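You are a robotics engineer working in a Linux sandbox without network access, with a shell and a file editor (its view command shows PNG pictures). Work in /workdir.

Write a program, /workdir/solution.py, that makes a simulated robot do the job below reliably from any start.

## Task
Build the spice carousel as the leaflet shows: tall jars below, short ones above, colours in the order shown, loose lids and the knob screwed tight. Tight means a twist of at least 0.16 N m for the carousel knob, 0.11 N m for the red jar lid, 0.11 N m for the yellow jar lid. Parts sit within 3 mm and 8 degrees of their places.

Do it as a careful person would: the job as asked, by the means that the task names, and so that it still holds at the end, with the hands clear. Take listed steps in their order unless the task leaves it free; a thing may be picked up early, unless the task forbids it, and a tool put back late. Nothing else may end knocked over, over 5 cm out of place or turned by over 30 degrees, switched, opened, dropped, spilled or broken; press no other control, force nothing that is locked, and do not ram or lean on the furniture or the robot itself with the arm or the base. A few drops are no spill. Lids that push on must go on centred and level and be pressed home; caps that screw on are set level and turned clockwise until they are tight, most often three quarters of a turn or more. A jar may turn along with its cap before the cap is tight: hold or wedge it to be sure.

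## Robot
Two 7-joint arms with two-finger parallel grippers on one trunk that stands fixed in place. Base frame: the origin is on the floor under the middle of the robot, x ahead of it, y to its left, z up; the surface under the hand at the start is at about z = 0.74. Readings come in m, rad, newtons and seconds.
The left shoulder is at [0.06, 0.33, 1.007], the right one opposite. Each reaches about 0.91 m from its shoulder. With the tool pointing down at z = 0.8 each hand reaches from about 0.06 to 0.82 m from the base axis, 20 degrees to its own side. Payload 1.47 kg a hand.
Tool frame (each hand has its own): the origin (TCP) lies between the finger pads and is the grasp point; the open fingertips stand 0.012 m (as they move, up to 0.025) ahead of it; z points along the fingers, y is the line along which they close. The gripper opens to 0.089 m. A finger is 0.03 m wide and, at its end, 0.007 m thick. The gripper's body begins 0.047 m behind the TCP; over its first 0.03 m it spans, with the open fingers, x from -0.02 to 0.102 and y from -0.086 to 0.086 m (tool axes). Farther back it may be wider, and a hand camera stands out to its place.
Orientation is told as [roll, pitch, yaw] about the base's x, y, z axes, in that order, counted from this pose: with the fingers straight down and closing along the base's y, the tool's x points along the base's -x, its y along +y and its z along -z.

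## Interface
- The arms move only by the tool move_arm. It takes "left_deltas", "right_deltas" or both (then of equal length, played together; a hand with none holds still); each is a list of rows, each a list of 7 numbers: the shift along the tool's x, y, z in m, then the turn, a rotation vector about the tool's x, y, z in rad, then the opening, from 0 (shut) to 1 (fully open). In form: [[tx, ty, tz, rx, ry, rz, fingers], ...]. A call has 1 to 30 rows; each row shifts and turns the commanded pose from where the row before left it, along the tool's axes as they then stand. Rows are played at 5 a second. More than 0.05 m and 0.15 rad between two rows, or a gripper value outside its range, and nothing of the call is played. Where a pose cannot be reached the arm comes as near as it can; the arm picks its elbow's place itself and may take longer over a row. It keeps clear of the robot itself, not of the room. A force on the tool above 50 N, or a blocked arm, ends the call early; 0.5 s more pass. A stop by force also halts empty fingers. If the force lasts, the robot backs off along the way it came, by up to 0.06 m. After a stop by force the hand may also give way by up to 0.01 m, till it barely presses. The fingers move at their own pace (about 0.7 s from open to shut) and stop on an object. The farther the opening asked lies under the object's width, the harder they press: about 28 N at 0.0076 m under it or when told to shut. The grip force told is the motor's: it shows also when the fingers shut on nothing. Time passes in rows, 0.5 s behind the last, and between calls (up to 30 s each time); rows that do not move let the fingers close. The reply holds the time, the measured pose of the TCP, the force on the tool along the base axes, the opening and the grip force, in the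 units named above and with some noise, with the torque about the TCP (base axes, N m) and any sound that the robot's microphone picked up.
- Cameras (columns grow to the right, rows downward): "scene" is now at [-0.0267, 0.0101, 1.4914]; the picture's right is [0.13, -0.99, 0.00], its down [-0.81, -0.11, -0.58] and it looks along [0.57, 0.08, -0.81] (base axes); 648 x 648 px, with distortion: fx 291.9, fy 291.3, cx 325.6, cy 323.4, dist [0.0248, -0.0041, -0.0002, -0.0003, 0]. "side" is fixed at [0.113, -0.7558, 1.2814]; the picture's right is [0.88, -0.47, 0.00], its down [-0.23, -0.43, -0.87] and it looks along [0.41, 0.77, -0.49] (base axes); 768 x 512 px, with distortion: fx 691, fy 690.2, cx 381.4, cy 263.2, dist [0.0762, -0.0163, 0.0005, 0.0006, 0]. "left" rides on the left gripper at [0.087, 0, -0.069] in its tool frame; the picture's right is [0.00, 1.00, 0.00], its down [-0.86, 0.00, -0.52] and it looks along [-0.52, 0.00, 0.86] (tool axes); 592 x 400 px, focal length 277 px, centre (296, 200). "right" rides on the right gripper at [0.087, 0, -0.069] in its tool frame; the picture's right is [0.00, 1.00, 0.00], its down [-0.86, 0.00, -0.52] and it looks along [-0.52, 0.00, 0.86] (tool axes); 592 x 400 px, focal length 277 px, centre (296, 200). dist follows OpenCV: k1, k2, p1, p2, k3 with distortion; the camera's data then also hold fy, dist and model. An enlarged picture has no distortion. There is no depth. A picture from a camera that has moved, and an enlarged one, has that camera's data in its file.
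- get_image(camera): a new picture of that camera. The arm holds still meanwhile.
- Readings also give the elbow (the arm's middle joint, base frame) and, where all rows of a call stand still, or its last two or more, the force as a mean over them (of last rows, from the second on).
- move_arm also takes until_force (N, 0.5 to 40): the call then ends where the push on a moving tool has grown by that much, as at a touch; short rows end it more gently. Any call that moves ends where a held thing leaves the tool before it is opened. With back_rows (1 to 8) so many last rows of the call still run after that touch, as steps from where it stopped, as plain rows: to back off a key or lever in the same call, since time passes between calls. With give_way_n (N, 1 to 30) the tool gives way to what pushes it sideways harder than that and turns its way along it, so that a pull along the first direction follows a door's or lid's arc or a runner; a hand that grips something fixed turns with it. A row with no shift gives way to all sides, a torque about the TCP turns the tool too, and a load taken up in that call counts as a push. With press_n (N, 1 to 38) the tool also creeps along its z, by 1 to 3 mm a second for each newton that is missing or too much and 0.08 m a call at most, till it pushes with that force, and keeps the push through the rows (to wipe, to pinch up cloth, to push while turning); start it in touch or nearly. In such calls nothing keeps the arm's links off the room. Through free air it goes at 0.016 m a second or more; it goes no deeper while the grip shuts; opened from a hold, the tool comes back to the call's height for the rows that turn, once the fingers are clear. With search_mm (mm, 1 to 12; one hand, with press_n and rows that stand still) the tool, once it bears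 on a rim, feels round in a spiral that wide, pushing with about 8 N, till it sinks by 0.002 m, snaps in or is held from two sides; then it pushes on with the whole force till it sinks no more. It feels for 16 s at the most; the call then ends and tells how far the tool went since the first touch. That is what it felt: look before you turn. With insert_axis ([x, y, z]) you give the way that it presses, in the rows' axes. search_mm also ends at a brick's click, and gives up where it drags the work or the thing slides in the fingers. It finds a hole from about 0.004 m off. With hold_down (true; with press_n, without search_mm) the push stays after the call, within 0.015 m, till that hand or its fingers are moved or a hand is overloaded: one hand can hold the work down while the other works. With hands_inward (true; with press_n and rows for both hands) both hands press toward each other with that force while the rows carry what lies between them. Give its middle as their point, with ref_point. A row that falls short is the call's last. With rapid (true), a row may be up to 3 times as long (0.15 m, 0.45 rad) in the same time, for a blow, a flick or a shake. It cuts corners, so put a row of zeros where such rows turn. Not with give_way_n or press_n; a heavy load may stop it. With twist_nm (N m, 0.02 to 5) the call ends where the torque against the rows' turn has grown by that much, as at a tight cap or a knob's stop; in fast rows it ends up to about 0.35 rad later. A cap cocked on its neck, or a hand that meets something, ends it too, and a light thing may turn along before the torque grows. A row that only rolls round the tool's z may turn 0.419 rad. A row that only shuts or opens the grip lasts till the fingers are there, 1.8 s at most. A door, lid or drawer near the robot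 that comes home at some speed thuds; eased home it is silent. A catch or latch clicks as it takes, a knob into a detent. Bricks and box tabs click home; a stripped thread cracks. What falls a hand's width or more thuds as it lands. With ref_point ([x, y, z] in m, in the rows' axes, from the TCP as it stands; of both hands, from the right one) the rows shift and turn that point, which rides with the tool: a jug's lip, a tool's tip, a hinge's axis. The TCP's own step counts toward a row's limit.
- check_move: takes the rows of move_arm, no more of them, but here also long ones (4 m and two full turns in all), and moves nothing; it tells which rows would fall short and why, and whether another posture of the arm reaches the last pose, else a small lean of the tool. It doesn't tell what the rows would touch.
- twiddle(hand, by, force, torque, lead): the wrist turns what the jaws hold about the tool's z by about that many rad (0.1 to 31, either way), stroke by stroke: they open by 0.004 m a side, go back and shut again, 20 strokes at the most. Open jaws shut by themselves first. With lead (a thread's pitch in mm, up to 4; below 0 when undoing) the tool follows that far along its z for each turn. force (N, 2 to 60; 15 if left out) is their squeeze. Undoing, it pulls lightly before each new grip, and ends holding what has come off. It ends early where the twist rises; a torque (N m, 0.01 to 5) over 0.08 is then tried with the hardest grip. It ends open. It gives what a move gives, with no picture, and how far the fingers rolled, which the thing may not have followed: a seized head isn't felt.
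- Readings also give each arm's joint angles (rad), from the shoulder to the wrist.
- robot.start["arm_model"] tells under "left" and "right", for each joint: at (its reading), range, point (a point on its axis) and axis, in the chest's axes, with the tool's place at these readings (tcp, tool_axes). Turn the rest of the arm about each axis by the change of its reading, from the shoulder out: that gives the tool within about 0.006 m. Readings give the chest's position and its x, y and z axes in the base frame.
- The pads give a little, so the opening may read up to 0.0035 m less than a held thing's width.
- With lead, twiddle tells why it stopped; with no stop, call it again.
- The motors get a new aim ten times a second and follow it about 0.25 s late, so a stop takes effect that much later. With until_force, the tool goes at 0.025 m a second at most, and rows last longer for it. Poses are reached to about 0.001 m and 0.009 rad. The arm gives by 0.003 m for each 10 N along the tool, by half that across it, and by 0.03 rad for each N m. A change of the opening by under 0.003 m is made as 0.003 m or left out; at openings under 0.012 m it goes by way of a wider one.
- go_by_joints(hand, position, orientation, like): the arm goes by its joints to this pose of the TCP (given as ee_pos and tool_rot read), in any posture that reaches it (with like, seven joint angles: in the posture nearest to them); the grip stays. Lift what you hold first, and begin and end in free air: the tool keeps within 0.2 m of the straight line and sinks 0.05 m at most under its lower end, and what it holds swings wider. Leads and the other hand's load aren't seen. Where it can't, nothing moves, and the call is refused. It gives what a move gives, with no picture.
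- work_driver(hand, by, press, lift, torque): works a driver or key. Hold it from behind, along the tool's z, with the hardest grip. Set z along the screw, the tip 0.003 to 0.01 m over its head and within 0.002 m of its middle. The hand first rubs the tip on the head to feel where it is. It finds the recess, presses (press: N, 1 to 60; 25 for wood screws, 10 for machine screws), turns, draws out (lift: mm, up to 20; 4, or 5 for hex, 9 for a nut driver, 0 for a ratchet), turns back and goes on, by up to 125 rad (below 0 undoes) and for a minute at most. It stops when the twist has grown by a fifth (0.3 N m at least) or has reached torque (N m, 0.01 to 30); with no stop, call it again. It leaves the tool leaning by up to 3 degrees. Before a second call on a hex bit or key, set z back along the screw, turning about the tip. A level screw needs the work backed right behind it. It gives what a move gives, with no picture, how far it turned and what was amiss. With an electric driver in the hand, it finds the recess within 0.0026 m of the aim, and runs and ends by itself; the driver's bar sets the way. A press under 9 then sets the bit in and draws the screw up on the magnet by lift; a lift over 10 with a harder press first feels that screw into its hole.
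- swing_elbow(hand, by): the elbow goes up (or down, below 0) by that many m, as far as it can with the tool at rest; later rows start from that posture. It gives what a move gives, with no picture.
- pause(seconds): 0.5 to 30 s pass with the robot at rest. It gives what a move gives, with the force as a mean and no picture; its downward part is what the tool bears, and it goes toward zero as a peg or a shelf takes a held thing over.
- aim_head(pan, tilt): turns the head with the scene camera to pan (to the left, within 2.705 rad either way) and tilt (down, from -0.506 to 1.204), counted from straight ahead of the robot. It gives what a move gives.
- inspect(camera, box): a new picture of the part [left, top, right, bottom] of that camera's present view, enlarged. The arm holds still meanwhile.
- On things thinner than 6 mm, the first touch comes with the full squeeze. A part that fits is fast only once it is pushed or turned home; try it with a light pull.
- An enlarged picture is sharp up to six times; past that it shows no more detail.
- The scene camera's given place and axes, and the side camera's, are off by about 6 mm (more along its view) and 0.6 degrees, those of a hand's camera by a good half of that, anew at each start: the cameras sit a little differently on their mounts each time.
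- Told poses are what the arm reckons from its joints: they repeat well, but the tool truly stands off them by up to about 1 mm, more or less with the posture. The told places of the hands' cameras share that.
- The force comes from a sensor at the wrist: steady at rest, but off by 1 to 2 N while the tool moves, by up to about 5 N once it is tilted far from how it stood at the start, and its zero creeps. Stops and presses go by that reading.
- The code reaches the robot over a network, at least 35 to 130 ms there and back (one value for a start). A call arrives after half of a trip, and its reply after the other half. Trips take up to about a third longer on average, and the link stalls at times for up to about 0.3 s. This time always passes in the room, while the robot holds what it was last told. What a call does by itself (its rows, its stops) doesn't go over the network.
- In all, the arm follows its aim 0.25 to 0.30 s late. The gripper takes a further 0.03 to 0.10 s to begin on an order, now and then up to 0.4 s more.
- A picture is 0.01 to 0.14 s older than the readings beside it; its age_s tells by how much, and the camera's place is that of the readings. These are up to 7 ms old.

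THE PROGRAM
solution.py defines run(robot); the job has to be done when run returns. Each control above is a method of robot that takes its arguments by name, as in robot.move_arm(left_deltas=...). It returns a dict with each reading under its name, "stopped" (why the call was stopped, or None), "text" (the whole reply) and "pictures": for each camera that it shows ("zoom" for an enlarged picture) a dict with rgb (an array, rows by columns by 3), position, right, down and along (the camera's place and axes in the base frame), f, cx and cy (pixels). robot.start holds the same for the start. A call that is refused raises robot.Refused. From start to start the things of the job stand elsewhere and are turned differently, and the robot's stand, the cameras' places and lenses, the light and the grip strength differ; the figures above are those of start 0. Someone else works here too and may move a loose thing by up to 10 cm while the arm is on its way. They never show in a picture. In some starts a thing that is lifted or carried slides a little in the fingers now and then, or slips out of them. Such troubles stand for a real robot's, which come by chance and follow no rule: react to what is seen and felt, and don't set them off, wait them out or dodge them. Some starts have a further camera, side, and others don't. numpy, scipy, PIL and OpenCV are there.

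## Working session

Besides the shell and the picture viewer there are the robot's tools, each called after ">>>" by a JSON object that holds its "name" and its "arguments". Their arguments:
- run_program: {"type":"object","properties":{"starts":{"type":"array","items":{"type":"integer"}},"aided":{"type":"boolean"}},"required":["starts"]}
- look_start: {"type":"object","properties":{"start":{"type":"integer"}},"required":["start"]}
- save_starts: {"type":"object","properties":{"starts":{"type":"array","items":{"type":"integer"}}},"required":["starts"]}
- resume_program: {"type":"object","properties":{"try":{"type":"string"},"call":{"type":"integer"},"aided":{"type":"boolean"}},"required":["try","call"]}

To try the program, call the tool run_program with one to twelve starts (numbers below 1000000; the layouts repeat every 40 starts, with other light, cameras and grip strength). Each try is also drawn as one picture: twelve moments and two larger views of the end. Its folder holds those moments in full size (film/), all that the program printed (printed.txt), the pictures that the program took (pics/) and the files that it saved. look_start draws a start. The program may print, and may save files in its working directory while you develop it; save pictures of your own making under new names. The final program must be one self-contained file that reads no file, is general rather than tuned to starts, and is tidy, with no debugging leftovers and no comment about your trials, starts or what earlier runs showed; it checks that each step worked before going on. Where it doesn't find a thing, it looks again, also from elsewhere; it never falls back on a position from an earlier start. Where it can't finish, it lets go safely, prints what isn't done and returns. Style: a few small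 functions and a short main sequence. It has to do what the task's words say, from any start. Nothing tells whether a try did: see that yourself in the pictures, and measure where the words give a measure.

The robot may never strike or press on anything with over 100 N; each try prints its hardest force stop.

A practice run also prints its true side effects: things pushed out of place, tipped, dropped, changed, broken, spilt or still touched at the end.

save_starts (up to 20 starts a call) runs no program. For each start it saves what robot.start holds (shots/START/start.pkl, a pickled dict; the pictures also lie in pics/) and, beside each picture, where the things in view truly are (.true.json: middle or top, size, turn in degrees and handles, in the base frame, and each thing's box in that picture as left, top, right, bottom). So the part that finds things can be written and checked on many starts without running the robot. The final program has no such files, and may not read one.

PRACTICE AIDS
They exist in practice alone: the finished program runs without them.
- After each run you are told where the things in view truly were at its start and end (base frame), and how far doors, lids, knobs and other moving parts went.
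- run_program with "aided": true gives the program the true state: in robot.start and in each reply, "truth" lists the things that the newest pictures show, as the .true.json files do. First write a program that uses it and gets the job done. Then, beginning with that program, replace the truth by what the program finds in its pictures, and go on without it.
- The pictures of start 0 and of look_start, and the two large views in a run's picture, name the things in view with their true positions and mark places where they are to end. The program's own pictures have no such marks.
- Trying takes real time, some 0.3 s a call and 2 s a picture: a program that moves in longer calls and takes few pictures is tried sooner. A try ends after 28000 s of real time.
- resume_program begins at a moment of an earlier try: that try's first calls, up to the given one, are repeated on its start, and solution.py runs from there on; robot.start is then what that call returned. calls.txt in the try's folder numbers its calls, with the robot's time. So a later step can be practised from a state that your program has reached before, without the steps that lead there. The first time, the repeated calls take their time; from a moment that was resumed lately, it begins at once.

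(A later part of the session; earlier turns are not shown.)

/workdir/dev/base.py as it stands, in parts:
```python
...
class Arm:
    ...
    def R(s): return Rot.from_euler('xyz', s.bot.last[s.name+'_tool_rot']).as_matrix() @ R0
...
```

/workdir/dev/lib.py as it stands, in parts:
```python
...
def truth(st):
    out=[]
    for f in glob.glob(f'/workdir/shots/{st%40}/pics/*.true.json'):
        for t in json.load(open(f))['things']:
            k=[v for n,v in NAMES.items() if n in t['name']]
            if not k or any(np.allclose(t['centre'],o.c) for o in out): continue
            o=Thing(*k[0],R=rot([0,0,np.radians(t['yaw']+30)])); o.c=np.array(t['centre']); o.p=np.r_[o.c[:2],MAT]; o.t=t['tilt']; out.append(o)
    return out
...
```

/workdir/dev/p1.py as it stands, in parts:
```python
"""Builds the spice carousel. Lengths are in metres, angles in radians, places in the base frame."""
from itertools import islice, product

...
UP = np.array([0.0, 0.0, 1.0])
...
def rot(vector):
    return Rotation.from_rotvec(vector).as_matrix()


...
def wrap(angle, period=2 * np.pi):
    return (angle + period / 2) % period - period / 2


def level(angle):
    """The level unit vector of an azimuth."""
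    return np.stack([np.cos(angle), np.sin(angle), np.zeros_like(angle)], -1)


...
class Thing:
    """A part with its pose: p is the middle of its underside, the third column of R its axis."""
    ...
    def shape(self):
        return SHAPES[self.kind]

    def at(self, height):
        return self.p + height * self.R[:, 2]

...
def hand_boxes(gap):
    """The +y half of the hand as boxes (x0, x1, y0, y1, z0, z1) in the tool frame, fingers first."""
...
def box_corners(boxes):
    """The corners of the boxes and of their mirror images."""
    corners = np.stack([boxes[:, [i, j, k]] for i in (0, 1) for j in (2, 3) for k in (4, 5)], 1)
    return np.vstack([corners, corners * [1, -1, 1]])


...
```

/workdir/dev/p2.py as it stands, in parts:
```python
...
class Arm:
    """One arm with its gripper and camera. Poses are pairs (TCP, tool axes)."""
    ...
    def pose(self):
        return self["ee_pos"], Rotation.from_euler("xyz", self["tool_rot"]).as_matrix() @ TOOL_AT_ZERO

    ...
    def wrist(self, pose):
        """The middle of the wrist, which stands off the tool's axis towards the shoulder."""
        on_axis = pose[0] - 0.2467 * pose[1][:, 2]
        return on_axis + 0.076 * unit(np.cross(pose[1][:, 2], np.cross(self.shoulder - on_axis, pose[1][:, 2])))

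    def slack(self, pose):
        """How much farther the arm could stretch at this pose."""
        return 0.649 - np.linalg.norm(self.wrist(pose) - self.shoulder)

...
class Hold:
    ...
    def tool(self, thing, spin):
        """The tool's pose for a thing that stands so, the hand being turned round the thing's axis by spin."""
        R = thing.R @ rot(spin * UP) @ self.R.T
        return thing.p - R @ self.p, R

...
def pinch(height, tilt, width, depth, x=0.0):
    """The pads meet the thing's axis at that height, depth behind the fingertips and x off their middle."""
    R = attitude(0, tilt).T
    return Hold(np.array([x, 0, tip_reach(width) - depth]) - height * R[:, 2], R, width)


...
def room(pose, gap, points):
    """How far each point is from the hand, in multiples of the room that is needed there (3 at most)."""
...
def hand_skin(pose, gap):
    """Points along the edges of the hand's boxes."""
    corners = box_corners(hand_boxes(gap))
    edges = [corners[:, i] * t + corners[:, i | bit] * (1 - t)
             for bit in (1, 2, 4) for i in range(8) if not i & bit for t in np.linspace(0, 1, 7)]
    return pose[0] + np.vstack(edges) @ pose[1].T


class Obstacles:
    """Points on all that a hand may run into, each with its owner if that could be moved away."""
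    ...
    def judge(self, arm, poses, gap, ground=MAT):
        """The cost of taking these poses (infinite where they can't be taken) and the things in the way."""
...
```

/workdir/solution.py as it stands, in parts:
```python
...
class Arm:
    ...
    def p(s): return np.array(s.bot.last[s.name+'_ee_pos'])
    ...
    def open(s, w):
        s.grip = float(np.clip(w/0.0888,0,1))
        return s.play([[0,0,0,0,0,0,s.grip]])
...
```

```bash
cd /workdir; cat dev/p3.py; cat dev/lib.py; cat dev/t.py; cat dev/last.sh
```

```text
# ---------------------------------------------------------------- the job

SURVEY = ((0.50, 0.30, -2.2, 0.2), (0.56, 0.36, -1.3, 0.55), (0.60, 0.17, -0.2, 0.55),
          (0.44, 0.17, 0.0, 0.55), (0.45, 0.42, 0.1, 0.55), (0.60, 0.38, 1.0, 0.55))   # x, y, heading, tilt
ON_ROD = np.array([0.005, 0.005, 0.001, 0.02, 0.02, 1e-5])
IN_HAND = np.array([0.003, 0.003, 0.003, 0.05, 0.05, 1e-5])
ROD_TOP = 0.171


class Bench:
    """What stands where on the table, and how the two arms get things from place to place."""

    def __init__(self, robot, foot, things):
        self.robot, self.readings = robot, dict(robot.start)
        self.arms = [Arm(robot, self.readings, name) for name in ("left", "right")]
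        self.foot, self.loose, self.built = foot, list(things), [foot]
        self.typical = self.leaflet = self.clutter = self.area = None

    @property
    def things(self):
        return self.built + self.loose

    def obstacles(self, fixed=(), without=()):
        fixed = [t for t in (*self.built, *fixed) if t not in without]
        return Obstacles(np.vstack([self.leaflet, self.clutter] + [t.skin for t in fixed]),
                         [t for t in self.loose if t not in (*fixed, *without)])

    # ------------------------------------------------------------ looking

    def sweep(self, shift):
        """Takes pictures of the whole table with both hands."""
        views = []
        for x, y, heading, tilt in SURVEY:
            for arm in self.arms:
                arm.opening = OPEN
                pose = np.array([x + shift, 0.04 + y * arm.side + shift, 1.05]), attitude(heading * arm.side, tilt)
                arm.play(arm.flight(arm.pose, pose))
            views += [arm.look() for arm in self.arms]
        return views

    def first_survey(self):
        views = [arm.look() for arm in self.arms]
        cameras, missing = [arm.camera for arm in self.arms], self.things
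        for shift in (0.0, 0.04, -0.04):
            views += self.sweep(shift)
            self.typical = calibrate(views, cameras)
            large = [t for t in self.things if t.kind in ("foot", "tray")]
            if not search(large, views, [], self.typical):
                self.leaflet = leaflet_points(views, self.foot)
                missing = search([t for t in self.loose if t not in large], views, large, self.typical, self.leaflet)
            if not missing:
                break
        else:
            raise Trouble("can't find the " + ", the ".join(map(str, missing)))
        standing = [t for t in self.things if t.tilt < 0.01]
        fit(standing, views, STANDING, self.things, (0.002, 0.001), cameras)
        self.area = cv2.convexHull(np.float32([t.p[:2] for t in standing]))
        self.mark_clutter()

    def mark_clutter(self):
        """Past the table's left side stand other people's things: keep above them."""
        edge = max(self.foot.p[1] + 0.49, *(t.skin[:, 1].max() + 0.004 for t in self.loose))
        self.clutter = np.mgrid[0.3:0.9:0.012, 0:0.25:0.012, 0:1].reshape(3, -1).T + [0, edge, MAT + 0.04]

    def resurvey(self):
        """Looks for all loose things afresh."""
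        views, missing = [], self.loose
        for shift in (0.0, 0.04, -0.04):
            views += self.sweep(shift)
            self.check_carousel(views)
            missing = [t for t in missing if not self.confirm(t, views)]
            missing = search(missing, views, [t for t in self.things if t not in missing], self.typical, self.leaflet)
            if not missing:
                return
        raise Trouble("can't find the " + ", the ".join(map(str, missing)))

    def confirm(self, thing, views):
        """Refits a loose thing where it is thought to be. Tells whether it is there."""
        others = [t for t in self.things if t is not thing]
        share, found = locate(thing, views, others, 0.8 * self.typical)
        log("   confirm", thing, round(share / self.typical, 2), (found.middle - thing.middle) * 1000, round(found.tilt, 3), colour_of(found, views, others))  #D
        if share < 0.6 * self.typical or colour_of(found, views, others) != thing.colour:
            return False
        thing.place(found.p, found.R)
        return True

    def check_carousel(self, views, base=None):
        """Refits the top tray with its jars, or the foot before there is one, and then base. Tells whether it is there."""
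        trays = [t for t in self.built if t.kind == "tray"]
        top = base if base in trays else (trays or [self.foot])[-1]
        for part in [top] + [base] * (base not in (None, top)):
            before = part.p
            share = fit([part], views, STANDING if part is self.foot else ON_ROD, self.things)[0]
            log("   carousel", part, round(share / self.typical, 2), (part.p - before) * 1000, part.R[:, 2], round(bearing(part.R[:, 0]), 3))  #D
            if share < 0.4 * self.typical:
                return False
            for other in self.built if not part.is_jar else ():
                if not other.is_jar:
                    other.place(np.r_[part.p[:2], other.p[2]], other.R)
        return True

    # ------------------------------------------------------------ moving

    def route(self, arm, start, end):
        """Poses that lead from start to end as low as it is safe to go."""
        obstacles = self.obstacles(without=[arm.load])
        gap = max(arm.opening, arm.gap)
        for top in np.arange(min(start[0][2], end[0][2]), 1.12, 0.015):
            a, b = (shifted(pose, max(top - pose[0][2], 0) * UP) for pose in (start, end))
            flight = arm.flight(a, b)
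            if obstacles.passable([a, *flight], gap, arm):
                break
        return line(start, a) * (a[0][2] > start[0][2]) + flight + line(b, end) * (b[0][2] > end[0][2])

    def travel(self, arm, pose):
        arm.play(self.route(arm, arm.pose, pose))
        arm.settle_at(pose)

    def park(self, arm):
        if np.linalg.norm(arm.pose[0] - arm.rest[0]) > 0.02:
            arm.play(self.route(arm, arm.pose, arm.rest))

    def partner(self, arm):
        return self.arms[arm is self.arms[0]]

    def ways(self, thing, seat, arms=None):
        """Ways to take a thing and set it on a seat, best first."""
        ghost, found = seat.ghost(thing), []
        here, there = self.obstacles(fixed=[thing]), self.obstacles(without=[thing])
        squatters = [t for t in self.loose if t is not thing and ghost.moved(ghost.p * [1, 1, 0] + MAT * UP, ghost.R).holds(t.skin, 0.003).any()]
        for (rank, hold), arm in product(enumerate(HOLDS[thing.kind][seat.holds]), arms or self.arms):
            takes = stances(arm, hold, thing, hold.width + 0.013, here)
            puts = takes and stances(arm, hold, ghost, hold.width + 0.006, there, rise=seat.entry)
            found += [Way(take.cost + put.cost + 0.04 * rank, arm, hold, take, put._replace(blockers=put.blockers + squatters))
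                      for take, put in product(takes, puts)]
        return sorted(found, key=lambda way: way.cost)

    def workable(self, ways, seat):
        """The first of these ways that the robot says it can follow."""
        for way in ways[:20]:
            arm = way.arm
            stops = [shifted(way.take.pose, 0.05 * UP), way.take.pose, shifted(way.take.pose, 0.08 * UP),
                     shifted(way.put.pose, seat.entry * UP), way.put.pose]
            self.park(self.partner(arm))
            if arm.reaches([pose for a, b in zip([arm.pose, *stops], stops) for pose in arm.flight(a, b)]):
                return way

    def free_spots(self, thing, keep_clear):
        """Places on the mat for a thing to wait, the roomiest and handiest first."""
        others = np.vstack([t.skin[::3] for t in self.things if t is not thing] + [self.leaflet[::19]] + keep_clear)
        others = others[others[:, 2] < MAT + 0.1, :2]
        radius, scored = thing.shape.r.max(), []
        for spot in np.mgrid[0.36:0.86:0.02, -0.4:0.5:0.02].reshape(2, -1).T:
            free = np.linalg.norm(others - spot, axis=1).min() - radius
            if free > 0.015 and cv2.pointPolygonTest(self.area, tuple(spot), True) > radius - 0.01 \
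                    and np.linalg.norm(spot - self.foot.p[:2]) > 0.125 + radius:
                scored.append((min(free, 0.05) - 0.08 * np.linalg.norm(spot - [0.5, 0.3 * thing.p[1]]), spot))
        spots = []
        for _, spot in sorted(scored, key=lambda s: -s[0]):
            if all(np.linalg.norm(spot - s) > 0.05 for s in spots) and np.linalg.norm(spot - thing.p[:2]) > 0.03:
                spots.append(spot)
        return spots[:12]

    def set_aside(self, thing, seat=None, keep_clear=(), depth=0):
        """Moves a thing to a free spot, from which it can go on to seat if that is given."""
        def leads_on(ghost):
            self.loose[self.loose.index(thing)] = ghost
            upright = Seat(resting(ghost, 0, 0).moved(np.r_[ghost.middle[:2], MAT]))
            ways = self.ways(ghost, seat) or ghost.tilt > 0.5 and self.ways(ghost, upright)
            self.loose[self.loose.index(ghost)] = thing
            return bool(ways)

        poses = [resting(thing, 0, 0)]
        if thing.tilt > 0.5:
            poses += [resting(thing, 1.47 if thing.kind == "knob" else 1.57, yaw) for yaw in (np.pi, 2.4, -2.4)]
        for crowded, spot, pose in product((False, True), self.free_spots(thing, list(keep_clear)), poses):
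            stop = Seat(pose.moved(pose.p + np.r_[spot - pose.middle[:2], 0], pose.R))
            if not any(stop.base.holds(t.skin, 0.01).any() for t in self.things if t is not thing):
                ways = [w for w in self.ways(thing, stop) if not w.put.blockers and (crowded and depth < 2 or not w.take.blockers)]
                if ways and (seat is None or leads_on(stop.base)) and (way := self.workable(ways, stop)):
                    log("set aside", thing, thing.middle, "->", stop.base.middle, round(stop.base.tilt, 1))  #D
                    if way.take.blockers:
                        return self.set_aside(way.take.blockers[0], None, [hand_skin(way.take.pose, OPEN), *keep_clear], depth + 1)
                    return self.carry(thing, stop, way)
        raise Trouble(f"no way to move the {thing}")

    def prepare(self, thing, seat):
        """Makes a way from the thing to its seat, setting it or other things aside where need be."""
        for _ in range(8):
            way = self.workable(self.ways(thing, seat), seat)
            if way is None:
                self.set_aside(thing, seat)
            elif blockers := way.take.blockers + way.put.blockers:
                self.set_aside(blockers[0], None, [hand_skin(s.pose, OPEN) for s in (way.take, way.put)])
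            else:
                return way
        raise Trouble(f"no way to bring the {thing}")

    def take(self, thing, way):
        """Takes the thing up after a close look. Returns False, with the hand empty, if it has to be planned anew."""
        arm, hold = way.arm, way.hold
        log("take", thing, thing.middle, arm.name, "hold", HOLDS[thing.kind].index(hold), "head", round(heading_of(way.take.pose[1]), 2), "cost", round(way.take.cost, 2), round(way.put.cost, 2))  #D
        arm.opening, views = OPEN, []
        if thing.tilt > 0.01:
            for turn in (-0.5, 0.5):
                R = attitude(bearing(thing.p - arm.shoulder) + turn, 0.55)
                self.travel(arm, (thing.middle + 0.11 * UP - 0.06 * level(heading_of(R)), R))
                views.append(arm.look())
        self.travel(arm, shifted(way.take.pose, 0.06 * UP))
        views.append(arm.look())
        if not self.confirm(thing, views[::-1]):
            raise Trouble(f"the {thing} isn't where it was")
        spins = SPINS[0] + heading_of(thing.R.T @ way.take.pose[1] @ hold.R @ attitude(0, 0)) + np.array([0, -0.13, 0.13, -0.26, 0.26])
        found = [s for s in stances(arm, hold, thing, hold.width + 0.011, self.obstacles(fixed=[thing]), spins) if not s.blockers]
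        if not found:
            return False
        pose = found[0].pose
        arm.opening = hold.width + 0.012
        arm.settle_at(shifted(pose, 0.035 * UP))
        if arm.touch(pose) and arm.pose[0][2] > pose[0][2] + 0.003:
            raise Trouble(f"the hand met something on its way down to the {thing}")
        arm.settle_at(pose)
        arm.grip(hold.width)
        (p, R), ideal = arm.pose, hold.carried(thing, pose)
        arm.load, arm.hold = thing, Hold((ideal.p - p) @ R * [1, 0, 1] + hold.p * [0, 1, 0], R.T @ ideal.R, hold.width)
        arm.origin = pose
        arm.go(shifted(arm.pose, 0.03 * UP))
        return True

    def check_load(self, arm, view):
        """Measures how the thing lies in the hand."""
        if arm.gap < arm.hold.width - 0.005:
            raise Trouble(f"the {arm.load} has slipped out of the hand")
        held, (p, R) = arm.hold.carried(arm.load, arm.pose), arm.pose
        expected = held.moved(held.p, held.R)
        share = fit([held], [view], IN_HAND)[0]
        log("   in hand", round(share / self.typical, 2), (held.p - expected.p) @ R * 1000, swing_from(expected.R[:, 2], held.R[:, 2]) @ R)  #D
        return held

    def lower(self, arm, seat, spin):
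        """Leads the held thing down on to its seat after a close look, and leaves the fingers shut."""
        thing = arm.load
        for _ in range(4):
            above = shifted(arm.hold.tool(seat.ghost(thing), spin), seat.entry * UP)
            aside = (thing.shape.r.max() + 0.03) * level(bearing(above[0] - arm.shoulder) + arm.side * 2.0)
            self.travel(arm, self.clear_above(arm, shifted(above, 0.015 * UP + aside * (seat.base in self.built))))
            view = arm.look()
            held = self.check_load(arm, view)
            if seat.base in self.built:
                self.built.append(held)
                self.loose.remove(thing)
                there = self.check_carousel([view], seat.base)
                self.built.remove(held)
                self.loose.append(thing)
                if not there:
                    raise Trouble("the carousel isn't where it was")
            pose = arm.hold.tool(seat.ghost(thing), spin)
            self.travel(arm, shifted(pose, seat.entry * UP))
            met = arm.touch(shifted(pose, -0.002 * UP), 7)
            high = arm.pose[0][2] - pose[0][2]
            log("   lowered", met, round(high * 1000, 1), arm["ft_force"])  #D
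            if high < 0.003:
                return
            arm.go(shifted(pose, (seat.entry + 0.01) * UP))
        raise Trouble(f"the {thing} doesn't go on to its seat")

    def clear_above(self, arm, pose):
        obstacles = self.obstacles(without=[arm.load])
        while not obstacles.passable([pose], arm.gap, arm) and pose[0][2] < 1.1:
            pose = shifted(pose, 0.01 * UP)
        return pose

    def release(self, arm, width):
        """Opens the fingers a little and lifts the hand clear."""
        arm.fingers(width + 0.006)
        if arm.load:
            left = arm.hold.carried(arm.load, arm.pose)
            arm.load.place(left.p, left.R)
        arm.load = None
        arm.touch(shifted(arm.pose, 0.03 * UP), 10)
        arm.go(self.clear_above(arm, shifted(arm.pose, 0.03 * UP)))
        arm.fingers(OPEN)

    def carry(self, thing, seat, way):
        """Takes the thing to a free spot."""
        if self.take(thing, way):
            self.lower(way.arm, seat, way.put.spin)
            self.release(way.arm, way.hold.width)
            thing.place(seat.base.p, seat.base.R)
            if not self.confirm(thing, [way.arm.look()]):
                raise Trouble(f"the {thing} didn't stay where it was put")

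    def bring(self, thing, seat):
        """Takes the thing and sets it on its seat. Returns the arm, which still holds it."""
        for _ in range(4):
            way = self.prepare(thing, seat)
            if self.take(thing, way):
                self.lower(way.arm, seat, way.put.spin)
                return way.arm
        raise Trouble(f"can't get hold of the {thing}")
import sys,pickle,json,glob,time; sys.path.insert(0,'/workdir/dev')
from p1 import *
np.set_printoptions(suppress=True,linewidth=190,precision=3)
R0=np.diag([-1.,1,-1])
def views_of(f,tool=False):
    S=pickle.load(open(f,'rb')); C={'left':Camera(),'right':Camera()}; V=[]
    for s in S:
        if s['cam'] not in C: continue
        s['rgb']=cv2.imdecode(s['rgb'],1); c=s['cam']; st=s['state']
        R=Rotation.from_euler('xyz',st[c+'_tool_rot']).as_matrix()@R0
        v=View(s,C[c],np.array(st[c+'_ee_pos']),R,st[c+'_opening']); v.rgb=s['rgb']; V.append(v)
    return V,list(C.values())
NAMES={'paprika':('open tall','red'),'cumin':('open tall','yellow'),'oregano':('tall','green'),'salt':('tall','blue'),'pepper':('tall','black'),'garlic':('tall','white'),'chili':('open short','red'),'turmeric':('short','yellow'),'coriander':('short','green'),'thyme':('short','blue'),'cloves':('short','black'),'ginger':('short','white'),'foot':('foot','wood'),'tray':('tray',None),'ring':('ring','white'),'sleeve':('sleeve',None),'knob':('knob','wood')}
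def truth(st):
    out=[]
    for f in glob.glob(f'/workdir/shots/{st%40}/pics/*.true.json'):
        for t in json.load(open(f))['things']:
            k=[v for n,v in NAMES.items() if n in t['name']]
            if not k or any(np.allclose(t['centre'],o.c) for o in out): continue
            o=Thing(*k[0],R=rot([0,0,np.radians(t['yaw']+30)])); o.c=np.array(t['centre']); o.p=np.r_[o.c[:2],MAT]; o.t=t['tilt']; out.append(o)
    return out
def draw(v,things,sc=2,mask=True):
    im=v.rgb[...,::-1].copy()
    if mask: im[cv2.morphologyEx(v.clear,cv2.MORPH_GRADIENT,np.ones((2,2)))>0]=(255,0,255)
    im=cv2.resize(im,None,fx=sc,fy=sc,interpolation=cv2.INTER_CUBIC)
    for t in things:
        P,_=t.outline(v.p,things); P=P[v.shows(P)]
        for u in (v.project(P)+0.5)*sc: cv2.circle(im,(int(u[0]),int(u[1])),0,(0,255,0),1 if sc<3 else 2)
    return im

def parts():
    T=[Thing("foot","wood"),Thing("ring","white"),Thing("sleeve","white"),Thing("tray","wood"),Thing("tray","wood"),Thing("knob","wood"),Thing("lid","red"),Thing("lid","red"),Thing("lid","yellow")]
    T+=[Thing("open tall" if c in ("red","yellow") else "tall",c) for c in COLOURS]+[Thing("open short" if c=="red" else "short",c) for c in COLOURS]
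    return T
from lib import *
import p1
for st in map(int,sys.argv[1:]):
    V,C=views_of(f'../runs/028_start{st}/survey.pkl'); TT=truth(st)
    t0=time.time(); q=calibrate(V,C); T=parts(); miss=search(T,V,[],q)
    T=[t for t in T if t not in miss]
    print(st,round(time.time()-t0,1),'q',round(q,2),'missing',[str(t) for t in miss],'low',[(str(t),round(float(t.share/q),2)) for t in sorted(T,key=lambda t:t.share)[:3]])
    for t in T:
        o=[o for o in TT if o.kind==t.kind and o.colour in (t.colour,None,'wood')]
        if o:
            o=min(o,key=lambda o:np.linalg.norm(o.c-t.middle)); d=(t.middle-o.c)*1000
            if abs(d).max()>1.8 or t.tilt>0.01 or o.t>1: print('   ',t,t.middle,d.round(1),round(np.degrees(t.tilt),1),o.t,round(t.share/q,2))
        elif t.tilt>0.01 or t.kind=='knob': print('   ',t,t.middle,round(np.degrees(t.tilt),1),round(t.share/q,2),tint_of(t,V,T))
    L=leaflet_points(V,T[0]); print('   leaflet',(L[0]-T[0].p).round(3)[0]); pickle.dump(L,open(f'leaf{st}.pkl','wb'))
    pickle.dump(T,open(f'lay{st}.pkl','wb'))
#!/bin/bash
# montage of the zoom pictures of the newest run
d=${1:-$(ls -d /workdir/runs/* | tail -1)}
python3 - $d <<'PY'
import sys,glob,cv2,numpy as np
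f=sorted(glob.glob(sys.argv[1]+'/pics/*zoom.png'))[-12:]
ims=[cv2.resize(cv2.imread(p),(510,340),interpolation=cv2.INTER_AREA) for p in f]
for im,p in zip(ims,f): cv2.putText(im,p.split('/')[-1][:3],(5,20),0,0.6,(0,255,0),2)
while len(ims)%3: ims.append(ims[0]*0)
cv2.imwrite('/workdir/dev/a.png',np.vstack([np.hstack(ims[i:i+3]) for i in range(0,len(ims),3)]))
PY
```

```bash
cd /workdir; cat dev/base.py; cat dev/e7.py; cat dev/e9.py
```

```text
import numpy as np, cv2, pickle, time
from scipy.spatial.transform import Rotation as Rot
R0 = np.diag([-1., 1., -1.])
def rot(v): return Rot.from_rotvec(v).as_matrix()
def tool(yaw, tilt=0.):
    """fingers lean forward (towards heading yaw) by tilt, camera on the low side"""
    return rot([0,0,yaw]) @ rot([0,-tilt,0]) @ R0
class Arm:
    def __init__(s, bot, name):
        s.bot, s.name = bot, name
        s.grip = min(1., bot.last.get(name+"_opening",0.0888)/0.0888)
    @property
    def p(s): return np.array(s.bot.last[s.name+'_ee_pos'])
    @property
    def R(s): return Rot.from_euler('xyz', s.bot.last[s.name+'_tool_rot']).as_matrix() @ R0
    @property
    def F(s): return np.array(s.bot.last[s.name+'_ft_force'])
    @property
    def T(s): return np.array(s.bot.last[s.name+'_torque'])
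    @property
    def gap(s): return s.bot.last[s.name+'_opening']
    def rows(s, p, R, step=0.04, turn=0.14, p0=None, R0_=None):
        p0 = s.p if p0 is None else p0; Ra = s.R if R0_ is None else R0_
        w = Rot.from_matrix(Ra.T @ R).as_rotvec()
        n = max(1, int(np.ceil(max(np.linalg.norm(p-p0)/step, np.linalg.norm(w)/turn))))
        return [list(map(float,[*((Ra @ rot(w*i/n)).T @ (p-p0)/n), *(w/n), s.grip])) for i in range(n)]
    def play(s, rows, **kw):
        for i in range(0, len(rows), 30):
            r = s.bot.call('move_arm', **{s.name+'_deltas': rows[i:i+30]}, **kw)
            if r['stopped']: break
        return r
    def go(s, p=None, R=None, step=0.04, turn=0.14, **kw):
        p = s.p if p is None else np.array(p, float); R = s.R if R is None else R
        return s.play(s.rows(p, R, step, turn), **kw)
    def open(s, w):
        s.grip = float(np.clip(w/0.0888,0,1))
        return s.play([[0,0,0,0,0,0,s.grip]])
    def show(s, tag=''):
        r=s.bot.last
        print(tag, s.name, 'p',s.p, 'rot',r[s.name+'_tool_rot'], 'F',s.F, 'T',s.T, 'gap',s.gap, 'gf', r[s.name+'_grasp_force'], 'stop:', r.get('stopped'), extra(r))
def extra(r):
    return [l for l in r['text'].split('\n') if not l.startswith(('clock','left_','right_','chest','head pan','left joints','right joints'))]
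class Bot:
    def __init__(s, robot):
        s.robot = robot; s.last = dict(robot.start); s.shots=[]
        s.left, s.right = Arm(s,'left'), Arm(s,'right')
    def call(s, name, **kw):
        r = getattr(s.robot, name)(**kw); s.last.update(r); return r
    def look(s, cam, box=None):
        r = s.robot.get_image(camera=cam) if box is None else s.robot.inspect(camera=cam, box=[int(v) for v in box])
        pic = r['pictures']['zoom' if box is not None else cam]
        s.truth = r.get('truth')
        s.shots.append(dict(pic, cam=cam, box=box, state={k:v for k,v in s.last.items() if k not in('pictures','arm_model','text','truth')}, truth=s.truth))
        return pic
def project(pic, P):
    d = np.asarray(P) - pic['position']
    z = d @ pic['along']
    return np.stack([pic['cx'] + pic['f']*(d @ pic['right'])/z, pic['cy'] + pic['f']*(d @ pic['down'])/z], -1)
def att(yaw, tilt=0.):
    """camera stands towards azimuth yaw; fingers lean that way by tilt (camera up) or away (<0)"""
    return rot([0,0,yaw]) @ rot([0,-tilt,0]) @ np.diag([1.,-1.,-1.])
DOWN=np.diag([1.,-1.,-1.])
def swing_twist(R):
    z=R[:,2]; ax=np.cross([0,0,-1.],z); n=np.linalg.norm(ax)
    sw=ax*(np.arctan2(n,-z[2])/max(n,1e-9)); x=rot(-sw)@R[:,0]
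    return sw,np.arctan2(x[1],x[0])
def near(a,ref): return ref+(a-ref+np.pi)%(2*np.pi)-np.pi
def azim(A,p): return np.arctan2(p[1]-(0.33 if A.name=='left' else -0.33),p[0]-0.06)
def path_to(A,p,R,n=None,step=0.04,turn=0.13):
    p0=A.p; p=np.array(p,float); s0,y0=swing_twist(A.R); s1,y1=swing_twist(R)
    y0=near(y0,azim(A,p0)+A.bot.last[A.name+'_joint angles'][6]*(1 if A.name=='left' else -1)); y1=near(y1,azim(A,p))
    if n is None: n=max(1,int(np.ceil(max(np.linalg.norm(p-p0)/step,np.hypot(y1-y0,np.linalg.norm(s1-s0))/turn))))
    rows=[]; Rp=A.R; pp=p0
    for i in range(1,n+1):
        Q=rot(s0+(s1-s0)*i/n)@rot([0,0,y0+(y1-y0)*i/n])@DOWN; q=p0+(p-p0)*i/n
        rows.append(list(map(float,[*(Rp.T@(q-pp)),*Rot.from_matrix(Rp.T@Q).as_rotvec(),A.grip]))); Rp,pp=Q,q
    return rows
def path_rows(A,p,yaw,tilt,n=None): return path_to(A,p,att(yaw,tilt),n)
def fly(A,p,yaw,tilt,**kw): return A.play(path_rows(A,p,yaw,tilt),**kw)
CAM=np.array([0.0867,0,-0.0688]); CAMR=rot([0,-0.5435,0])@rot([0,0,np.pi/2])
def aim(A,P,dist,yaw,tilt):
    R=att(yaw,tilt); c=np.array(P)-R@CAMR@np.array([0,-0.15,1])*dist
    p=c-R@CAM
    r=fly(A,p,yaw,tilt); 
    if extra(r) or r['stopped']: print(P,yaw,tilt,r['stopped'],extra(r))
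    A.bot.call('pause',seconds=0.5)
def zoom(A,P,d):
    c=A.p+A.R@CAM; Rc=A.R@CAMR; q=Rc.T@(np.array(P)-c); u=np.array([296,200])+277*q[:2]/q[2]; s=max(277*d/q[2],34)
    u=np.clip(u,[s*1.48,s],[592-s*1.48,400-s])
    return A.bot.look(A.name,[u[0]-s*1.48,u[1]-s,u[0]+s*1.48,u[1]+s])
def save(b,name):
    for s in b.shots: s['rgb']=cv2.imencode('.png',s['rgb'])[1]
    pickle.dump(b.shots,open(name,'wb'))
def begin(robot):
    np.set_printoptions(suppress=True,linewidth=170,precision=4)
    b=Bot(robot); L,Rr=b.left,b.right
    L.yaw,L.tilt=-np.pi,0; Rr.yaw,Rr.tilt=np.pi,0
    def both(pl,yl,pr,yr,t,n):
        r=b.call('move_arm',left_deltas=path_rows(L,pl,yl,t,n),right_deltas=path_rows(Rr,pr,yr,t,n))
        if extra(r) or r['stopped']: print(r['stopped'],extra(r))
    both([0.42,0.3,1.06],-2.6,[0.42,-0.3,1.06],2.6,0,10)
    both([0.40,0.55,1.1],0.35,[0.45,-0.25,1.05],0.2,0.5,28)
    return b,L,Rr
def tipz(g): return -0.030+np.sqrt(0.0547**2-(g/2-0.0094)**2)
def put(A,P,R,g,step=0.04,turn=0.13,**kw):
    """bring tool point g to P"""
    r=A.play(path_to(A,np.array(P)-R@g,R,step=step,turn=turn),**kw)
    if extra(r): print('   !',[e[:110] for e in extra(r)])
    return r
def at(A,g): return A.p+A.R@g
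def tell(A,g,tag): print(f"{tag}: t={A.bot.last['clock']} P={(at(A,g)*1000).round(1)} F={A.F} T={A.T} gap={A.gap} gf={A.bot.last[A.name+'_grasp_force']}")
def side(b,P,d=0.12):
    s=SIDE; u=project(s,P); k=s['f']*d/((np.array(P)-s['position'])@s['along'])
    u=np.clip(u,[k*1.5,k],[768-k*1.5,512-k])
    b.look('side',[u[0]-k*1.5,u[1]-k,u[0]+k*1.5,u[1]+k])
SIDE=dict(position=np.array([0.113,-0.7558,1.2814]),right=np.array([0.8834,-0.4686,0]),down=np.array([-0.2305,-0.4345,-0.8707]),along=np.array([0.408,0.7692,-0.4919]),f=691,cx=381,cy=263)
Z=np.array([0,0,1.])
def truth(b,name):
    b.look('scene'); print([(t['name'],t['centre'],t['yaw'],t['tilt']) for t in b.truth if name in t['name']])
def cont(robot):
    np.set_printoptions(suppress=True,linewidth=170,precision=4)
    b=Bot(robot); 
    if 'left_ee_pos' not in b.last: b.call('pause',seconds=0.5)
    return b,b.left,b.right
def yw(b,name):
    b.look('scene'); t=[t for t in b.truth if name in t['name']]
    return (t[0]['centre'],t[0]['yaw'],t[0]['tilt']) if t else None
def run(robot):
    b,A,B=cont(robot); jar=np.array([0.566,0.074,0.861]); g=np.array([0,0,tipz(0.043)-0.008])
    def turn(a,n,**kw): return A.play([[0,0,0,0,0,a/n,A.grip]]*n+[[0,0,0,0,0,0,A.grip]]*4,**kw)
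    def st(tag): print(f"{tag} z={at(A,g)[2]*1000:.1f} yaw={np.degrees(swing_twist(A.R)[1]):.1f} F={A.F} T={A.T} TB={B.T} FB={B.F} gap={A.gap}",yw(b,'cumin'),[e[:150] for e in extra(b.last)])
    put(A,jar,att(0.55,0),g); st('0')
    RB=att(0.3+np.pi,-0.9); gB=np.array([0,0,tipz(0.042)-0.008]); P=np.array([*jar[:2],0.810]); B.grip=0.06/0.0888
    put(B,[0.4,-0.2,1.0],att(0.3+np.pi-0.5,-0.5),gB); print(b.last['right_joint angles'])
    put(B,P-0.1*RB[:,2]+0.05*Z,RB,gB); print(b.last['right_joint angles'],b.last['right_elbow']); tell(B,gB,'B')
    for d in (0.06,0.03,0.015,0,0): put(B,P-d*RB[:,2],RB,gB); tell(B,gB,'B')
    side(b,jar,0.15); B.open(0.02); tell(B,gB,'grip'); side(b,jar,0.08); A.open(0.03); st('grip')
    for i in range(16): turn(0.07,1); st('t')
    side(b,jar,0.08)
def tr(b,*names):
    b.look('scene'); print('    ',[(t['name'][-6:],t['centre'],t['yaw'],t['tilt']) for t in b.truth if any(n in t['name'] for n in names)])
def swing(A,c,a,n,dz=0,**kw):
    rows=[]; p,R=A.p,A.R; Q=rot([0,0,a/n])
    for i in range(n):
        q=c+Q@(p-c)+Z*dz/n; rows.append(list(map(float,[*(R.T@(q-p)),*(R.T@Z*a/n),A.grip]))); p,R=q,Q@R
    return A.play(rows,**kw)
def run(robot):
    b,A,B=cont(robot); rod=np.array([0.624,0.0885,0.917]); g=np.array([0,0,tipz(0.033)-0.010]); A.grip=0.044/0.0888
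    def st(tag): print(f"{tag} P={(at(A,g)*1000).round(1)} yaw={np.degrees(swing_twist(A.R)[1]):.1f} F={A.F} T={A.T} gap={A.gap}",[e[:120] for e in extra(b.last)])
    P=np.array([*rod[:2],0.959])
    for k in range(16):
        put(A,P,att(0.4,0.785),g); put(A,P,att(0.4,0.785),g); A.open(0)
        swing(A,rod,-1.6,16,dz=-0.0005,twist_nm=0.25); s=b.last['stopped']; A.play([[0,0,0,0,0,0,A.grip]]*3); st('t'); print(s); tr(b,'knob')
        if s:
            for i in range(6): swing(A,rod,-0.05,1); A.play([[0,0,0,0,0,0,A.grip]]*3); st('t'); tr(b,'knob','foot')
        A.open(0.044)
        if s: break
    put(A,at(A,g)+0.05*Z,A.R,g); side(b,rod,0.06); tr(b,'knob','foot','tray')
```

View /workdir/start0/pics/000_side.png

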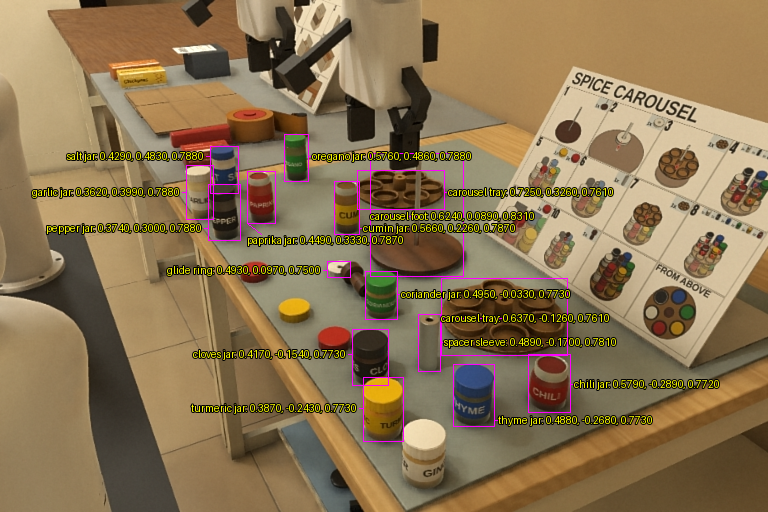

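```bash
cd /workdir; cat dev/e10.py; cat dev/e8.py; cat dev/s1.py; cat dev/e6.py; ls runs | tail -20
```

```text
def run(robot):
    np.set_printoptions(suppress=True,linewidth=170,precision=4)
    b=Bot(robot); L,Rr=b.left,b.right
    def both(x,y,yl,t):
        pl=[x,y+0.04,1.05]; pr=[x,-y+0.04,1.05]; yr=-yl
        n=max(len(path_rows(L,pl,yl,t)),len(path_rows(Rr,pr,yr,t)))
        r=b.call('move_arm',left_deltas=path_rows(L,pl,yl,t,n)+[[0,0,0,0,0,0,1]]*2,right_deltas=path_rows(Rr,pr,yr,t,n)+[[0,0,0,0,0,0,1]]*2)
        if extra(r) or r['stopped']: print(r['stopped'],extra(r))
        b.look('left'); b.look('right')
    b.look('left'); b.look('right')
    for q in [(0.50,0.30,-2.2,0.2),(0.56,0.36,-1.3,0.55),(0.60,0.17,-0.2,0.55),(0.44,0.17,0,0.55),(0.45,0.42,0.1,0.55),(0.60,0.38,1.0,0.55)]: both(*q)
    save(b,'survey.pkl')
def tr(b,*names):
    b.look('scene'); print('    ',[(t['name'][-6:],t['centre'],t['yaw'],t['tilt']) for t in b.truth if any(n in t['name'] for n in names)])
def swing(A,c,a,n,dz=0,**kw):
    rows=[]; p,R=A.p,A.R; Q=rot([0,0,a/n])
    for i in range(n):
        q=c+Q@(p-c)+Z*dz/n; rows.append(list(map(float,[*(R.T@(q-p)),*(R.T@Z*a/n),A.grip]))); p,R=q,Q@R
    return A.play(rows,**kw)
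def run(robot):
    b,A,B=cont(robot); rod=np.array([0.624,0.0885,0.917])
    # turn carousel by the paprika jar
    g=np.array([0.005,0,tipz(0.042)-0.010]); P=np.array([0.582,0.131,0.843]); R=att(-0.8,0.4); A.grip=0.05/0.0888
    put(A,P+0.1*Z,R,g); put(A,P+0.03*Z,R,g); put(A,P,R,g); A.open(0.02); tell(A,g,'grip')
    for i in range(2): swing(A,rod,0.5,8); tell(A,g,'swung'); tr(b,'tray','foot')
    A.open(0.05); put(A,at(A,g)+0.13*Z,A.R,g); tr(b,'tray','foot','paprika')
    fly(A,[0.35,0.5,1.1],0.3,0.4)
    A,B=B,A
    R=att(0.4,0.66); g=np.array([-0.012,0,tipz(0.023)-0.003]); A.grip=0.04/0.0888
    P=np.array([0.489,-0.171,0.806]); put(A,P+0.15*Z,R,g); put(A,P+0.03*Z,R,g); put(A,P,R,g); A.open(0); tell(A,g,'sleeve')
    put(A,P+0.2*Z,R,g); R=att(0.6,0.66); put(A,rod+0.09*Z,R,g); put(A,rod+0.066*Z,R,g); put(A,rod+0.066*Z,R,g); A.bot.look('right'); side(b,rod,0.1)
    for i in range(2): put(A,[*rod[:2],0.861],R,g,until_force=8); tell(A,g,'down')
    side(b,rod,0.1); A.open(0.034); put(A,rod+0.06*Z,R,g); tr(b,'sleeve','foot')
    P=np.array([0.637,-0.126,0.764]); R=att(0.4,0.66); A.grip=0.04/0.0888
    put(A,P+0.22*Z,R,g); put(A,P+0.03*Z,R,g); put(A,P,R,g); A.open(0); tell(A,g,'hub')
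    put(A,P+0.2*Z,R,g); R=att(0.6,0.66); put(A,rod+0.04*Z,R,g); put(A,rod+0.024*Z,R,g); put(A,rod+0.024*Z,R,g); A.bot.look('right')
    for i in range(2): put(A,[*rod[:2],0.889],R,g,until_force=8); tell(A,g,'down')
    tr(b,'tray','sleeve','foot'); swing(A,rod,-0.6,6); tr(b,'tray','sleeve','foot')
    A.open(0.04); put(A,rod+0.08*Z,A.R,g); fly(A,[0.35,-0.35,1.1],-0.3,0.4); side(b,rod,0.1)
    A,B=B,A
    # knob
    P=np.array([0.4938,0.055,0.7625]); g=np.array([0,0,tipz(0.033)-0.012]); R=att(np.pi/2,-0.68); A.grip=0.05/0.0888
    put(A,P+0.25*Z,R,g); put(A,P+0.04*Z,R,g); put(A,P+0.004*Z,R,g,until_force=6); A.open(0.0); tell(A,g,'knob'); side(b,P,0.1)
    put(A,P+0.25*Z,R,g); R=att(-0.4,0.785); put(A,[0.5,0.12,1.0],R,g); b.call('pause',seconds=0.5); side(b,at(A,g),0.08); A.bot.look('left'); B.bot.look('right')
    put(A,rod+0.06*Z,R,g); put(A,rod+0.06*Z,R,g); side(b,rod,0.06);A.bot.look('left')
from hm import *
np.set_printoptions(linewidth=200,precision=0,suppress=True)
D=np.radians
# jar at origin, rod at +x ; B heading 0
SK=skin(0.055)
for tier,(top,zB) in enumerate(((.861,.810),(.931,.897))):
  for tB,up in ((50,0),(58,0)) if tier==0 else ((55,0),(70,0),(85,0),(80,1)):
    RB=lean(0,D(tB),up); pB=np.array([0,0,zB])-RB@[0,0,tipz(.042)-.006]; P=pB+SK@RB.T
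    obst=np.vstack([cyl([.058,0],.004,.85,.917)]+[cyl([.029,s*.0502],.0215,top-.02,top) for s in (1,-1)])
    print('tier',tier,'B',tB,up,'low z',P[:,2].min().round(3))
    for upA in (1,):
      for tA in (0,10,20,30,40,50):
        row=[]
        for h in range(0,181,15):
            R=lean(D(h),D(tA),upA); low=np.array([-.015*np.sign(tA),0,tipz(.043)]); 
            g=np.array([-.008 if tA else -.005,0,tipz(.043)-.004]); p=np.array([0,0,top])-R@g; p[2]+=top-.008-(p+R@low)[2]
            row.append(f'{dist(p,R,.047,P)*1000:3.0f}/{dist(p,R,.047,obst)*1000:2.0f}')
        print(' A',upA,tA,' '.join(row))
def run(robot):
    b,A,B=begin(robot)
    fly(A,[0.35,0.55,1.1],0.35,0.5)
    P=np.array([0.45,-0.15,0.88]); v=P+0.12*Z-SIDE['position']; v/=np.linalg.norm(v)
    x=np.cross(v,Z); x/=np.linalg.norm(x); y=-v; z=np.cross(x,y)
    if z[2]>0: y=-y; z=-z
    R=np.c_[x,y,z]; B.grip=0.043/0.0888
    put(B,P,R,np.zeros(3)); put(B,P,R,np.zeros(3)); b.call('pause',seconds=1); side(b,P-0.12*z,0.17)
    R=R@rot([0,0,-np.pi/2]); put(B,P,R,np.zeros(3)); put(B,P,R,np.zeros(3)); b.call('pause',seconds=1); side(b,P-0.12*z,0.17)
    save(b,'hand.pkl')
021_start0
022_start0
023_start0
024_start0
025_start0
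026_start0
027_start14
027_start34
028_start0
028_start13
028_start14
028_start16
028_start24
028_start29
028_start3
028_start31
028_start33
028_start34
028_start36
028_start4
```

```bash
cd /workdir/dev; sed -i 's/^from itertools import islice, product/from collections import namedtuple\nfrom itertools import islice, product/' p1.py
cat > mk.sh <<'E'
#!/bin/bash
# mk.sh dev [tail] | final
cd /workdir/dev
if [ "$1" = final ]; then
  for f in p1.py p2.py p3.py p4.py; do grep -v '#D$' $f; [ $f != p4.py ] && printf '\n\n'; done > ../solution.py
else
  for f in p1.py p2.py p3.py p4.py tail.py $2; do cat $f; printf '\n\n'; done > ../solution.py
fi
python3 -m py_compile ../solution.py && wc -l ../solution.py; rm -rf ../__pycache__
E
chmod +x mk.sh
cat > f1.py <<'E'
from lib import *
exec(open('p2.py').read())
def log(*a): pass
A=[Arm(None,{},n) for n in ('left','right')]
feet=[[t for t in truth(s) if t.kind=='foot'][0].p for s in range(40)]
print(' '.join(f"{s}:({p[0]:.3f},{p[1]:.3f})" for s,p in enumerate(feet)))
print(sorted((round(min(np.linalg.norm((p-a.shoulder)[:2]) for a in A),3),s) for s,p in enumerate(feet))[-14:])
E
python3 f1.py
```

```text
0:(0.624,0.089) 1:(0.707,-0.098) 2:(0.674,-0.055) 3:(0.610,0.053) 4:(0.746,-0.034) 5:(0.734,0.042) 6:(0.682,-0.098) 7:(0.686,0.056) 8:(0.654,-0.012) 9:(0.762,-0.021) 10:(0.749,-0.012) 11:(0.730,0.074) 12:(0.694,0.128) 13:(0.772,-0.043) 14:(0.802,0.099) 15:(0.738,0.050) 16:(0.635,-0.051) 17:(0.691,0.047) 18:(0.747,-0.045) 19:(0.745,0.011) 20:(0.665,0.047) 21:(0.640,0.007) 22:(0.643,-0.020) 23:(0.801,0.057) 24:(0.735,0.112) 25:(0.696,-0.076) 26:(0.747,-0.101) 27:(0.784,-0.018) 28:(0.774,-0.008) 29:(0.693,-0.004) 30:(0.735,0.087) 31:(0.671,0.001) 32:(0.691,-0.043) 33:(0.630,0.041) 34:(0.774,0.093) 35:(0.739,-0.054) 36:(0.710,0.003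) 37:(0.697,-0.041) 38:(0.665,-0.027) 39:(0.720,0.085)
[(np.float64(0.733), 5), (np.float64(0.733), 35), (np.float64(0.734), 15), (np.float64(0.744), 18), (np.float64(0.747), 4), (np.float64(0.752), 34), (np.float64(0.756), 19), (np.float64(0.759), 10), (np.float64(0.767), 9), (np.float64(0.768), 13), (np.float64(0.777), 14), (np.float64(0.783), 28), (np.float64(0.788), 27), (np.float64(0.79), 23)]
```

```bash
cd /workdir/dev; cat > f2.py <<'E'
from lib import *
exec(open('p2.py').read())
def log(*a): pass
A=[Arm(None,{},n) for n in ('left','right')]
def dist(pose,gap,points):
    q, boxes = (points - pose[0]) @ pose[1], hand_boxes(gap); q[:,1]=abs(q[:,1])
    d = np.maximum(boxes[:, None, 0::2] - q, q - boxes[:, None, 1::2])
    return np.linalg.norm(np.maximum(d,0),axis=2).min()
TURN=[pinch(0.010,t,0.043,0.004,x) for t,x in ((0,0.0),(0.15,0.0),(0.3,-0.003),(0.5,-0.006),(-0.15,0),(-0.3,0.003))]
ST={'tall':[pinch(0.033,t,0.042,0.008) for t in (-0.9,-1.05)],'short':[pinch(0.0275,t,0.042,0.006) for t in (-1.57,1.57)]}
def study(p,kind,stroke):
    foot=Thing('foot','wood',p); out=[]
    y, z = np.mgrid[-0.48:0.04:0.015, 0:0.28:0.015].reshape(2, -1); leaf=p+np.c_[0.11+0.2*z,y,z]
    for th in np.pi+np.arange(-5,6)*np.pi/12:
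        T=[foot]
        for k,h in (('tall',.026),('short',.126))[:1+(kind=='short')]:
            tr=Thing('tray','wood',p+h*UP,rot(th*UP)); T.append(tr)
            J=[Thing(k,'red',tr.p+0.058*level(th+i*np.pi/3)+0.005*UP) for i in range(6)]; T+=J[1:]
        jar=J[0]; ob=Obstacles(np.vstack([leaf]+[t.skin for t in T]),[])
        lid=Thing('lid','red',jar.at(jar.shape.height-0.014))
        for a,b in (A,A[::-1]):
            H=[(c,i,s,ps) for i,h in enumerate(ST[kind]) for s in (-0.3,0,0.3) for ps in [h.tool(jar,th+s+np.pi*(h.R[2,0]>0)*0+ (np.pi if h.R.T[2,0]>0 else 0))] for c in [ob.judge(b,[ps],0.052)[0]] if c<np.inf]
            if not H: continue
            for i,h in enumerate(TURN):
                for s in np.arange(12)*np.pi/6:
                    ps=[h.tool(lid,th+np.pi+s+d*stroke) for d in (-.5,-.25,0,.25,.5)]
                    sl=min(a.slack(q) for q in ps)
                    if sl<0.006: continue
                    c=ob.judge(a,ps,0.047)[0]
                    if c==np.inf: continue
                    for ch,j,sh,ph in H:
                        sk=hand_skin(ph,0.042); d=min(dist(q,0.047,sk) for q in ps)
                        if d>0.005: out.append((round(c+ch,2),a.name,int(np.degrees(th-np.pi)),'turn',i,int(np.degrees(wrap(s))),'hold',j,sh,'slack',int(sl*1000),int(b.slack(ph)*1000),'d',int(d*1000)))
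    return sorted(out)
for s in (3,0,25,5,19,9,13,14,27,23):
    p=[t for t in truth(s) if t.kind=='foot'][0].p
    for kind in ('tall','short'):
        o=study(p,kind,1.0); print(s,p[:2],kind,len(o),*[' '.join(map(str,x)) for x in o[:2]],sep=' | ')
E
time python3 f2.py
```

```text
3 | [0.61  0.053] | tall | 0
3 | [0.61  0.053] | short | 0
0 | [0.624 0.089] | tall | 0
0 | [0.624 0.089] | short | 0
25 | [ 0.696 -0.076] | tall | 0
25 | [ 0.696 -0.076] | short | 0
5 | [0.734 0.042] | tall | 0
5 | [0.734 0.042] | short | 0
19 | [0.745 0.011] | tall | 0
19 | [0.745 0.011] | short | 0
9 | [ 0.762 -0.021] | tall | 0
9 | [ 0.762 -0.021] | short | 0
13 | [ 0.772 -0.043] | tall | 0
13 | [ 0.772 -0.043] | short | 0
14 | [0.802 0.099] | tall | 0
14 | [0.802 0.099] | short | 0
27 | [ 0.784 -0.018] | tall | 0
27 | [ 0.784 -0.018] | short | 0
23 | [0.801 0.057] | tall | 0
23 | [0.801 0.057] | short | 0
real	0m35.434s
user	0m32.528s
sys	0m3.099s
```

```bash
cd /workdir/dev; cat > f3.py <<'E'
exec(open('f2.py').read().split('def study')[0])
p=np.array([0.624,0.089,MAT]); th=np.pi+0.26
foot=Thing('foot','wood',p); tr=Thing('tray','wood',p+.026*UP,rot(th*UP)); J=[Thing('tall','red',tr.p+0.058*level(th+i*np.pi/3)+0.005*UP) for i in range(6)]
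T=[foot,tr]+J[1:]; jar=J[0]; lid=Thing('lid','red',jar.at(.07))
def why(a,ps,gap):
    print(a.name,'slack',round(a.slack(ps),3),'wrist',a.wrist(ps),[(t.kind,round(room(ps,gap,t.skin).min(),2)) for t in T],(ps[0][2]+box_corners(hand_boxes(gap))@ps[1][2]).min())
why(A[1],ST['tall'][0].tool(jar,th),0.052)
ph=ST['tall'][0].tool(jar,th)
for d in (-.5,-.25,0,.25,.5):
    q=TURN[0].tool(lid,th+np.pi+d); why(A[0],q,0.047); print(dist(q,0.047,hand_skin(ph,0.042)))
E
python3 f3.py
```

```text
right slack 0.231 wrist [ 0.355 -0.043  0.935] [('foot', np.float64(3.0)), ('tray', np.float64(3.0)), ('tall', np.float64(2.62)), ('tall', np.float64(3.0)), ('tall', np.float64(3.0)), ('tall', np.float64(3.0)), ('tall', np.float64(2.33))] 0.7704147267970154
left slack 0.143 wrist [0.5   0.108 1.123] [('foot', np.float64(3.0)), ('tray', np.float64(3.0)), ('tall', np.float64(3.0)), ('tall', np.float64(3.0)), ('tall', np.float64(3.0)), ('tall', np.float64(3.0)), ('tall', np.float64(0.33))] 0.853493425363842
0.0037912417520183568
left slack 0.143 wrist [0.5   0.108 1.123] [('foot', np.float64(3.0)), ('tray', np.float64(3.0)), ('tall', np.float64(3.0)), ('tall', np.float64(3.0)), ('tall', np.float64(3.0)), ('tall', np.float64(3.0)), ('tall', np.float64(0.79))] 0.853493425363842
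0.007699537887654265
left slack 0.143 wrist [0.5   0.108 1.123] [('foot', np.float64(3.0)), ('tray', np.float64(3.0)), ('tall', np.float64(1.81)), ('tall', np.float64(3.0)), ('tall', np.float64(3.0)), ('tall', np.float64(3.0)), ('tall', np.float64(2.02))] 0.853493425363842
0.011825660100433837
left slack 0.143 wrist [0.5   0.108 1.123] [('foot', np.float64(3.0)), ('tray', np.float64(3.0)), ('tall', np.float64(0.33)), ('tall', np.float64(3.0)), ('tall', np.float64(3.0)), ('tall', np.float64(3.0)), ('tall', np.float64(3.0))] 0.853493425363842
0.00769953788765427
left slack 0.143 wrist [0.5   0.108 1.123] [('foot', np.float64(3.0)), ('tray', np.float64(3.0)), ('tall', np.float64(0.33)), ('tall', np.float64(3.0)), ('tall', np.float64(3.0)), ('tall', np.float64(3.0)), ('tall', np.float64(3.0))] 0.853493425363842
0.0037912417520183568
```

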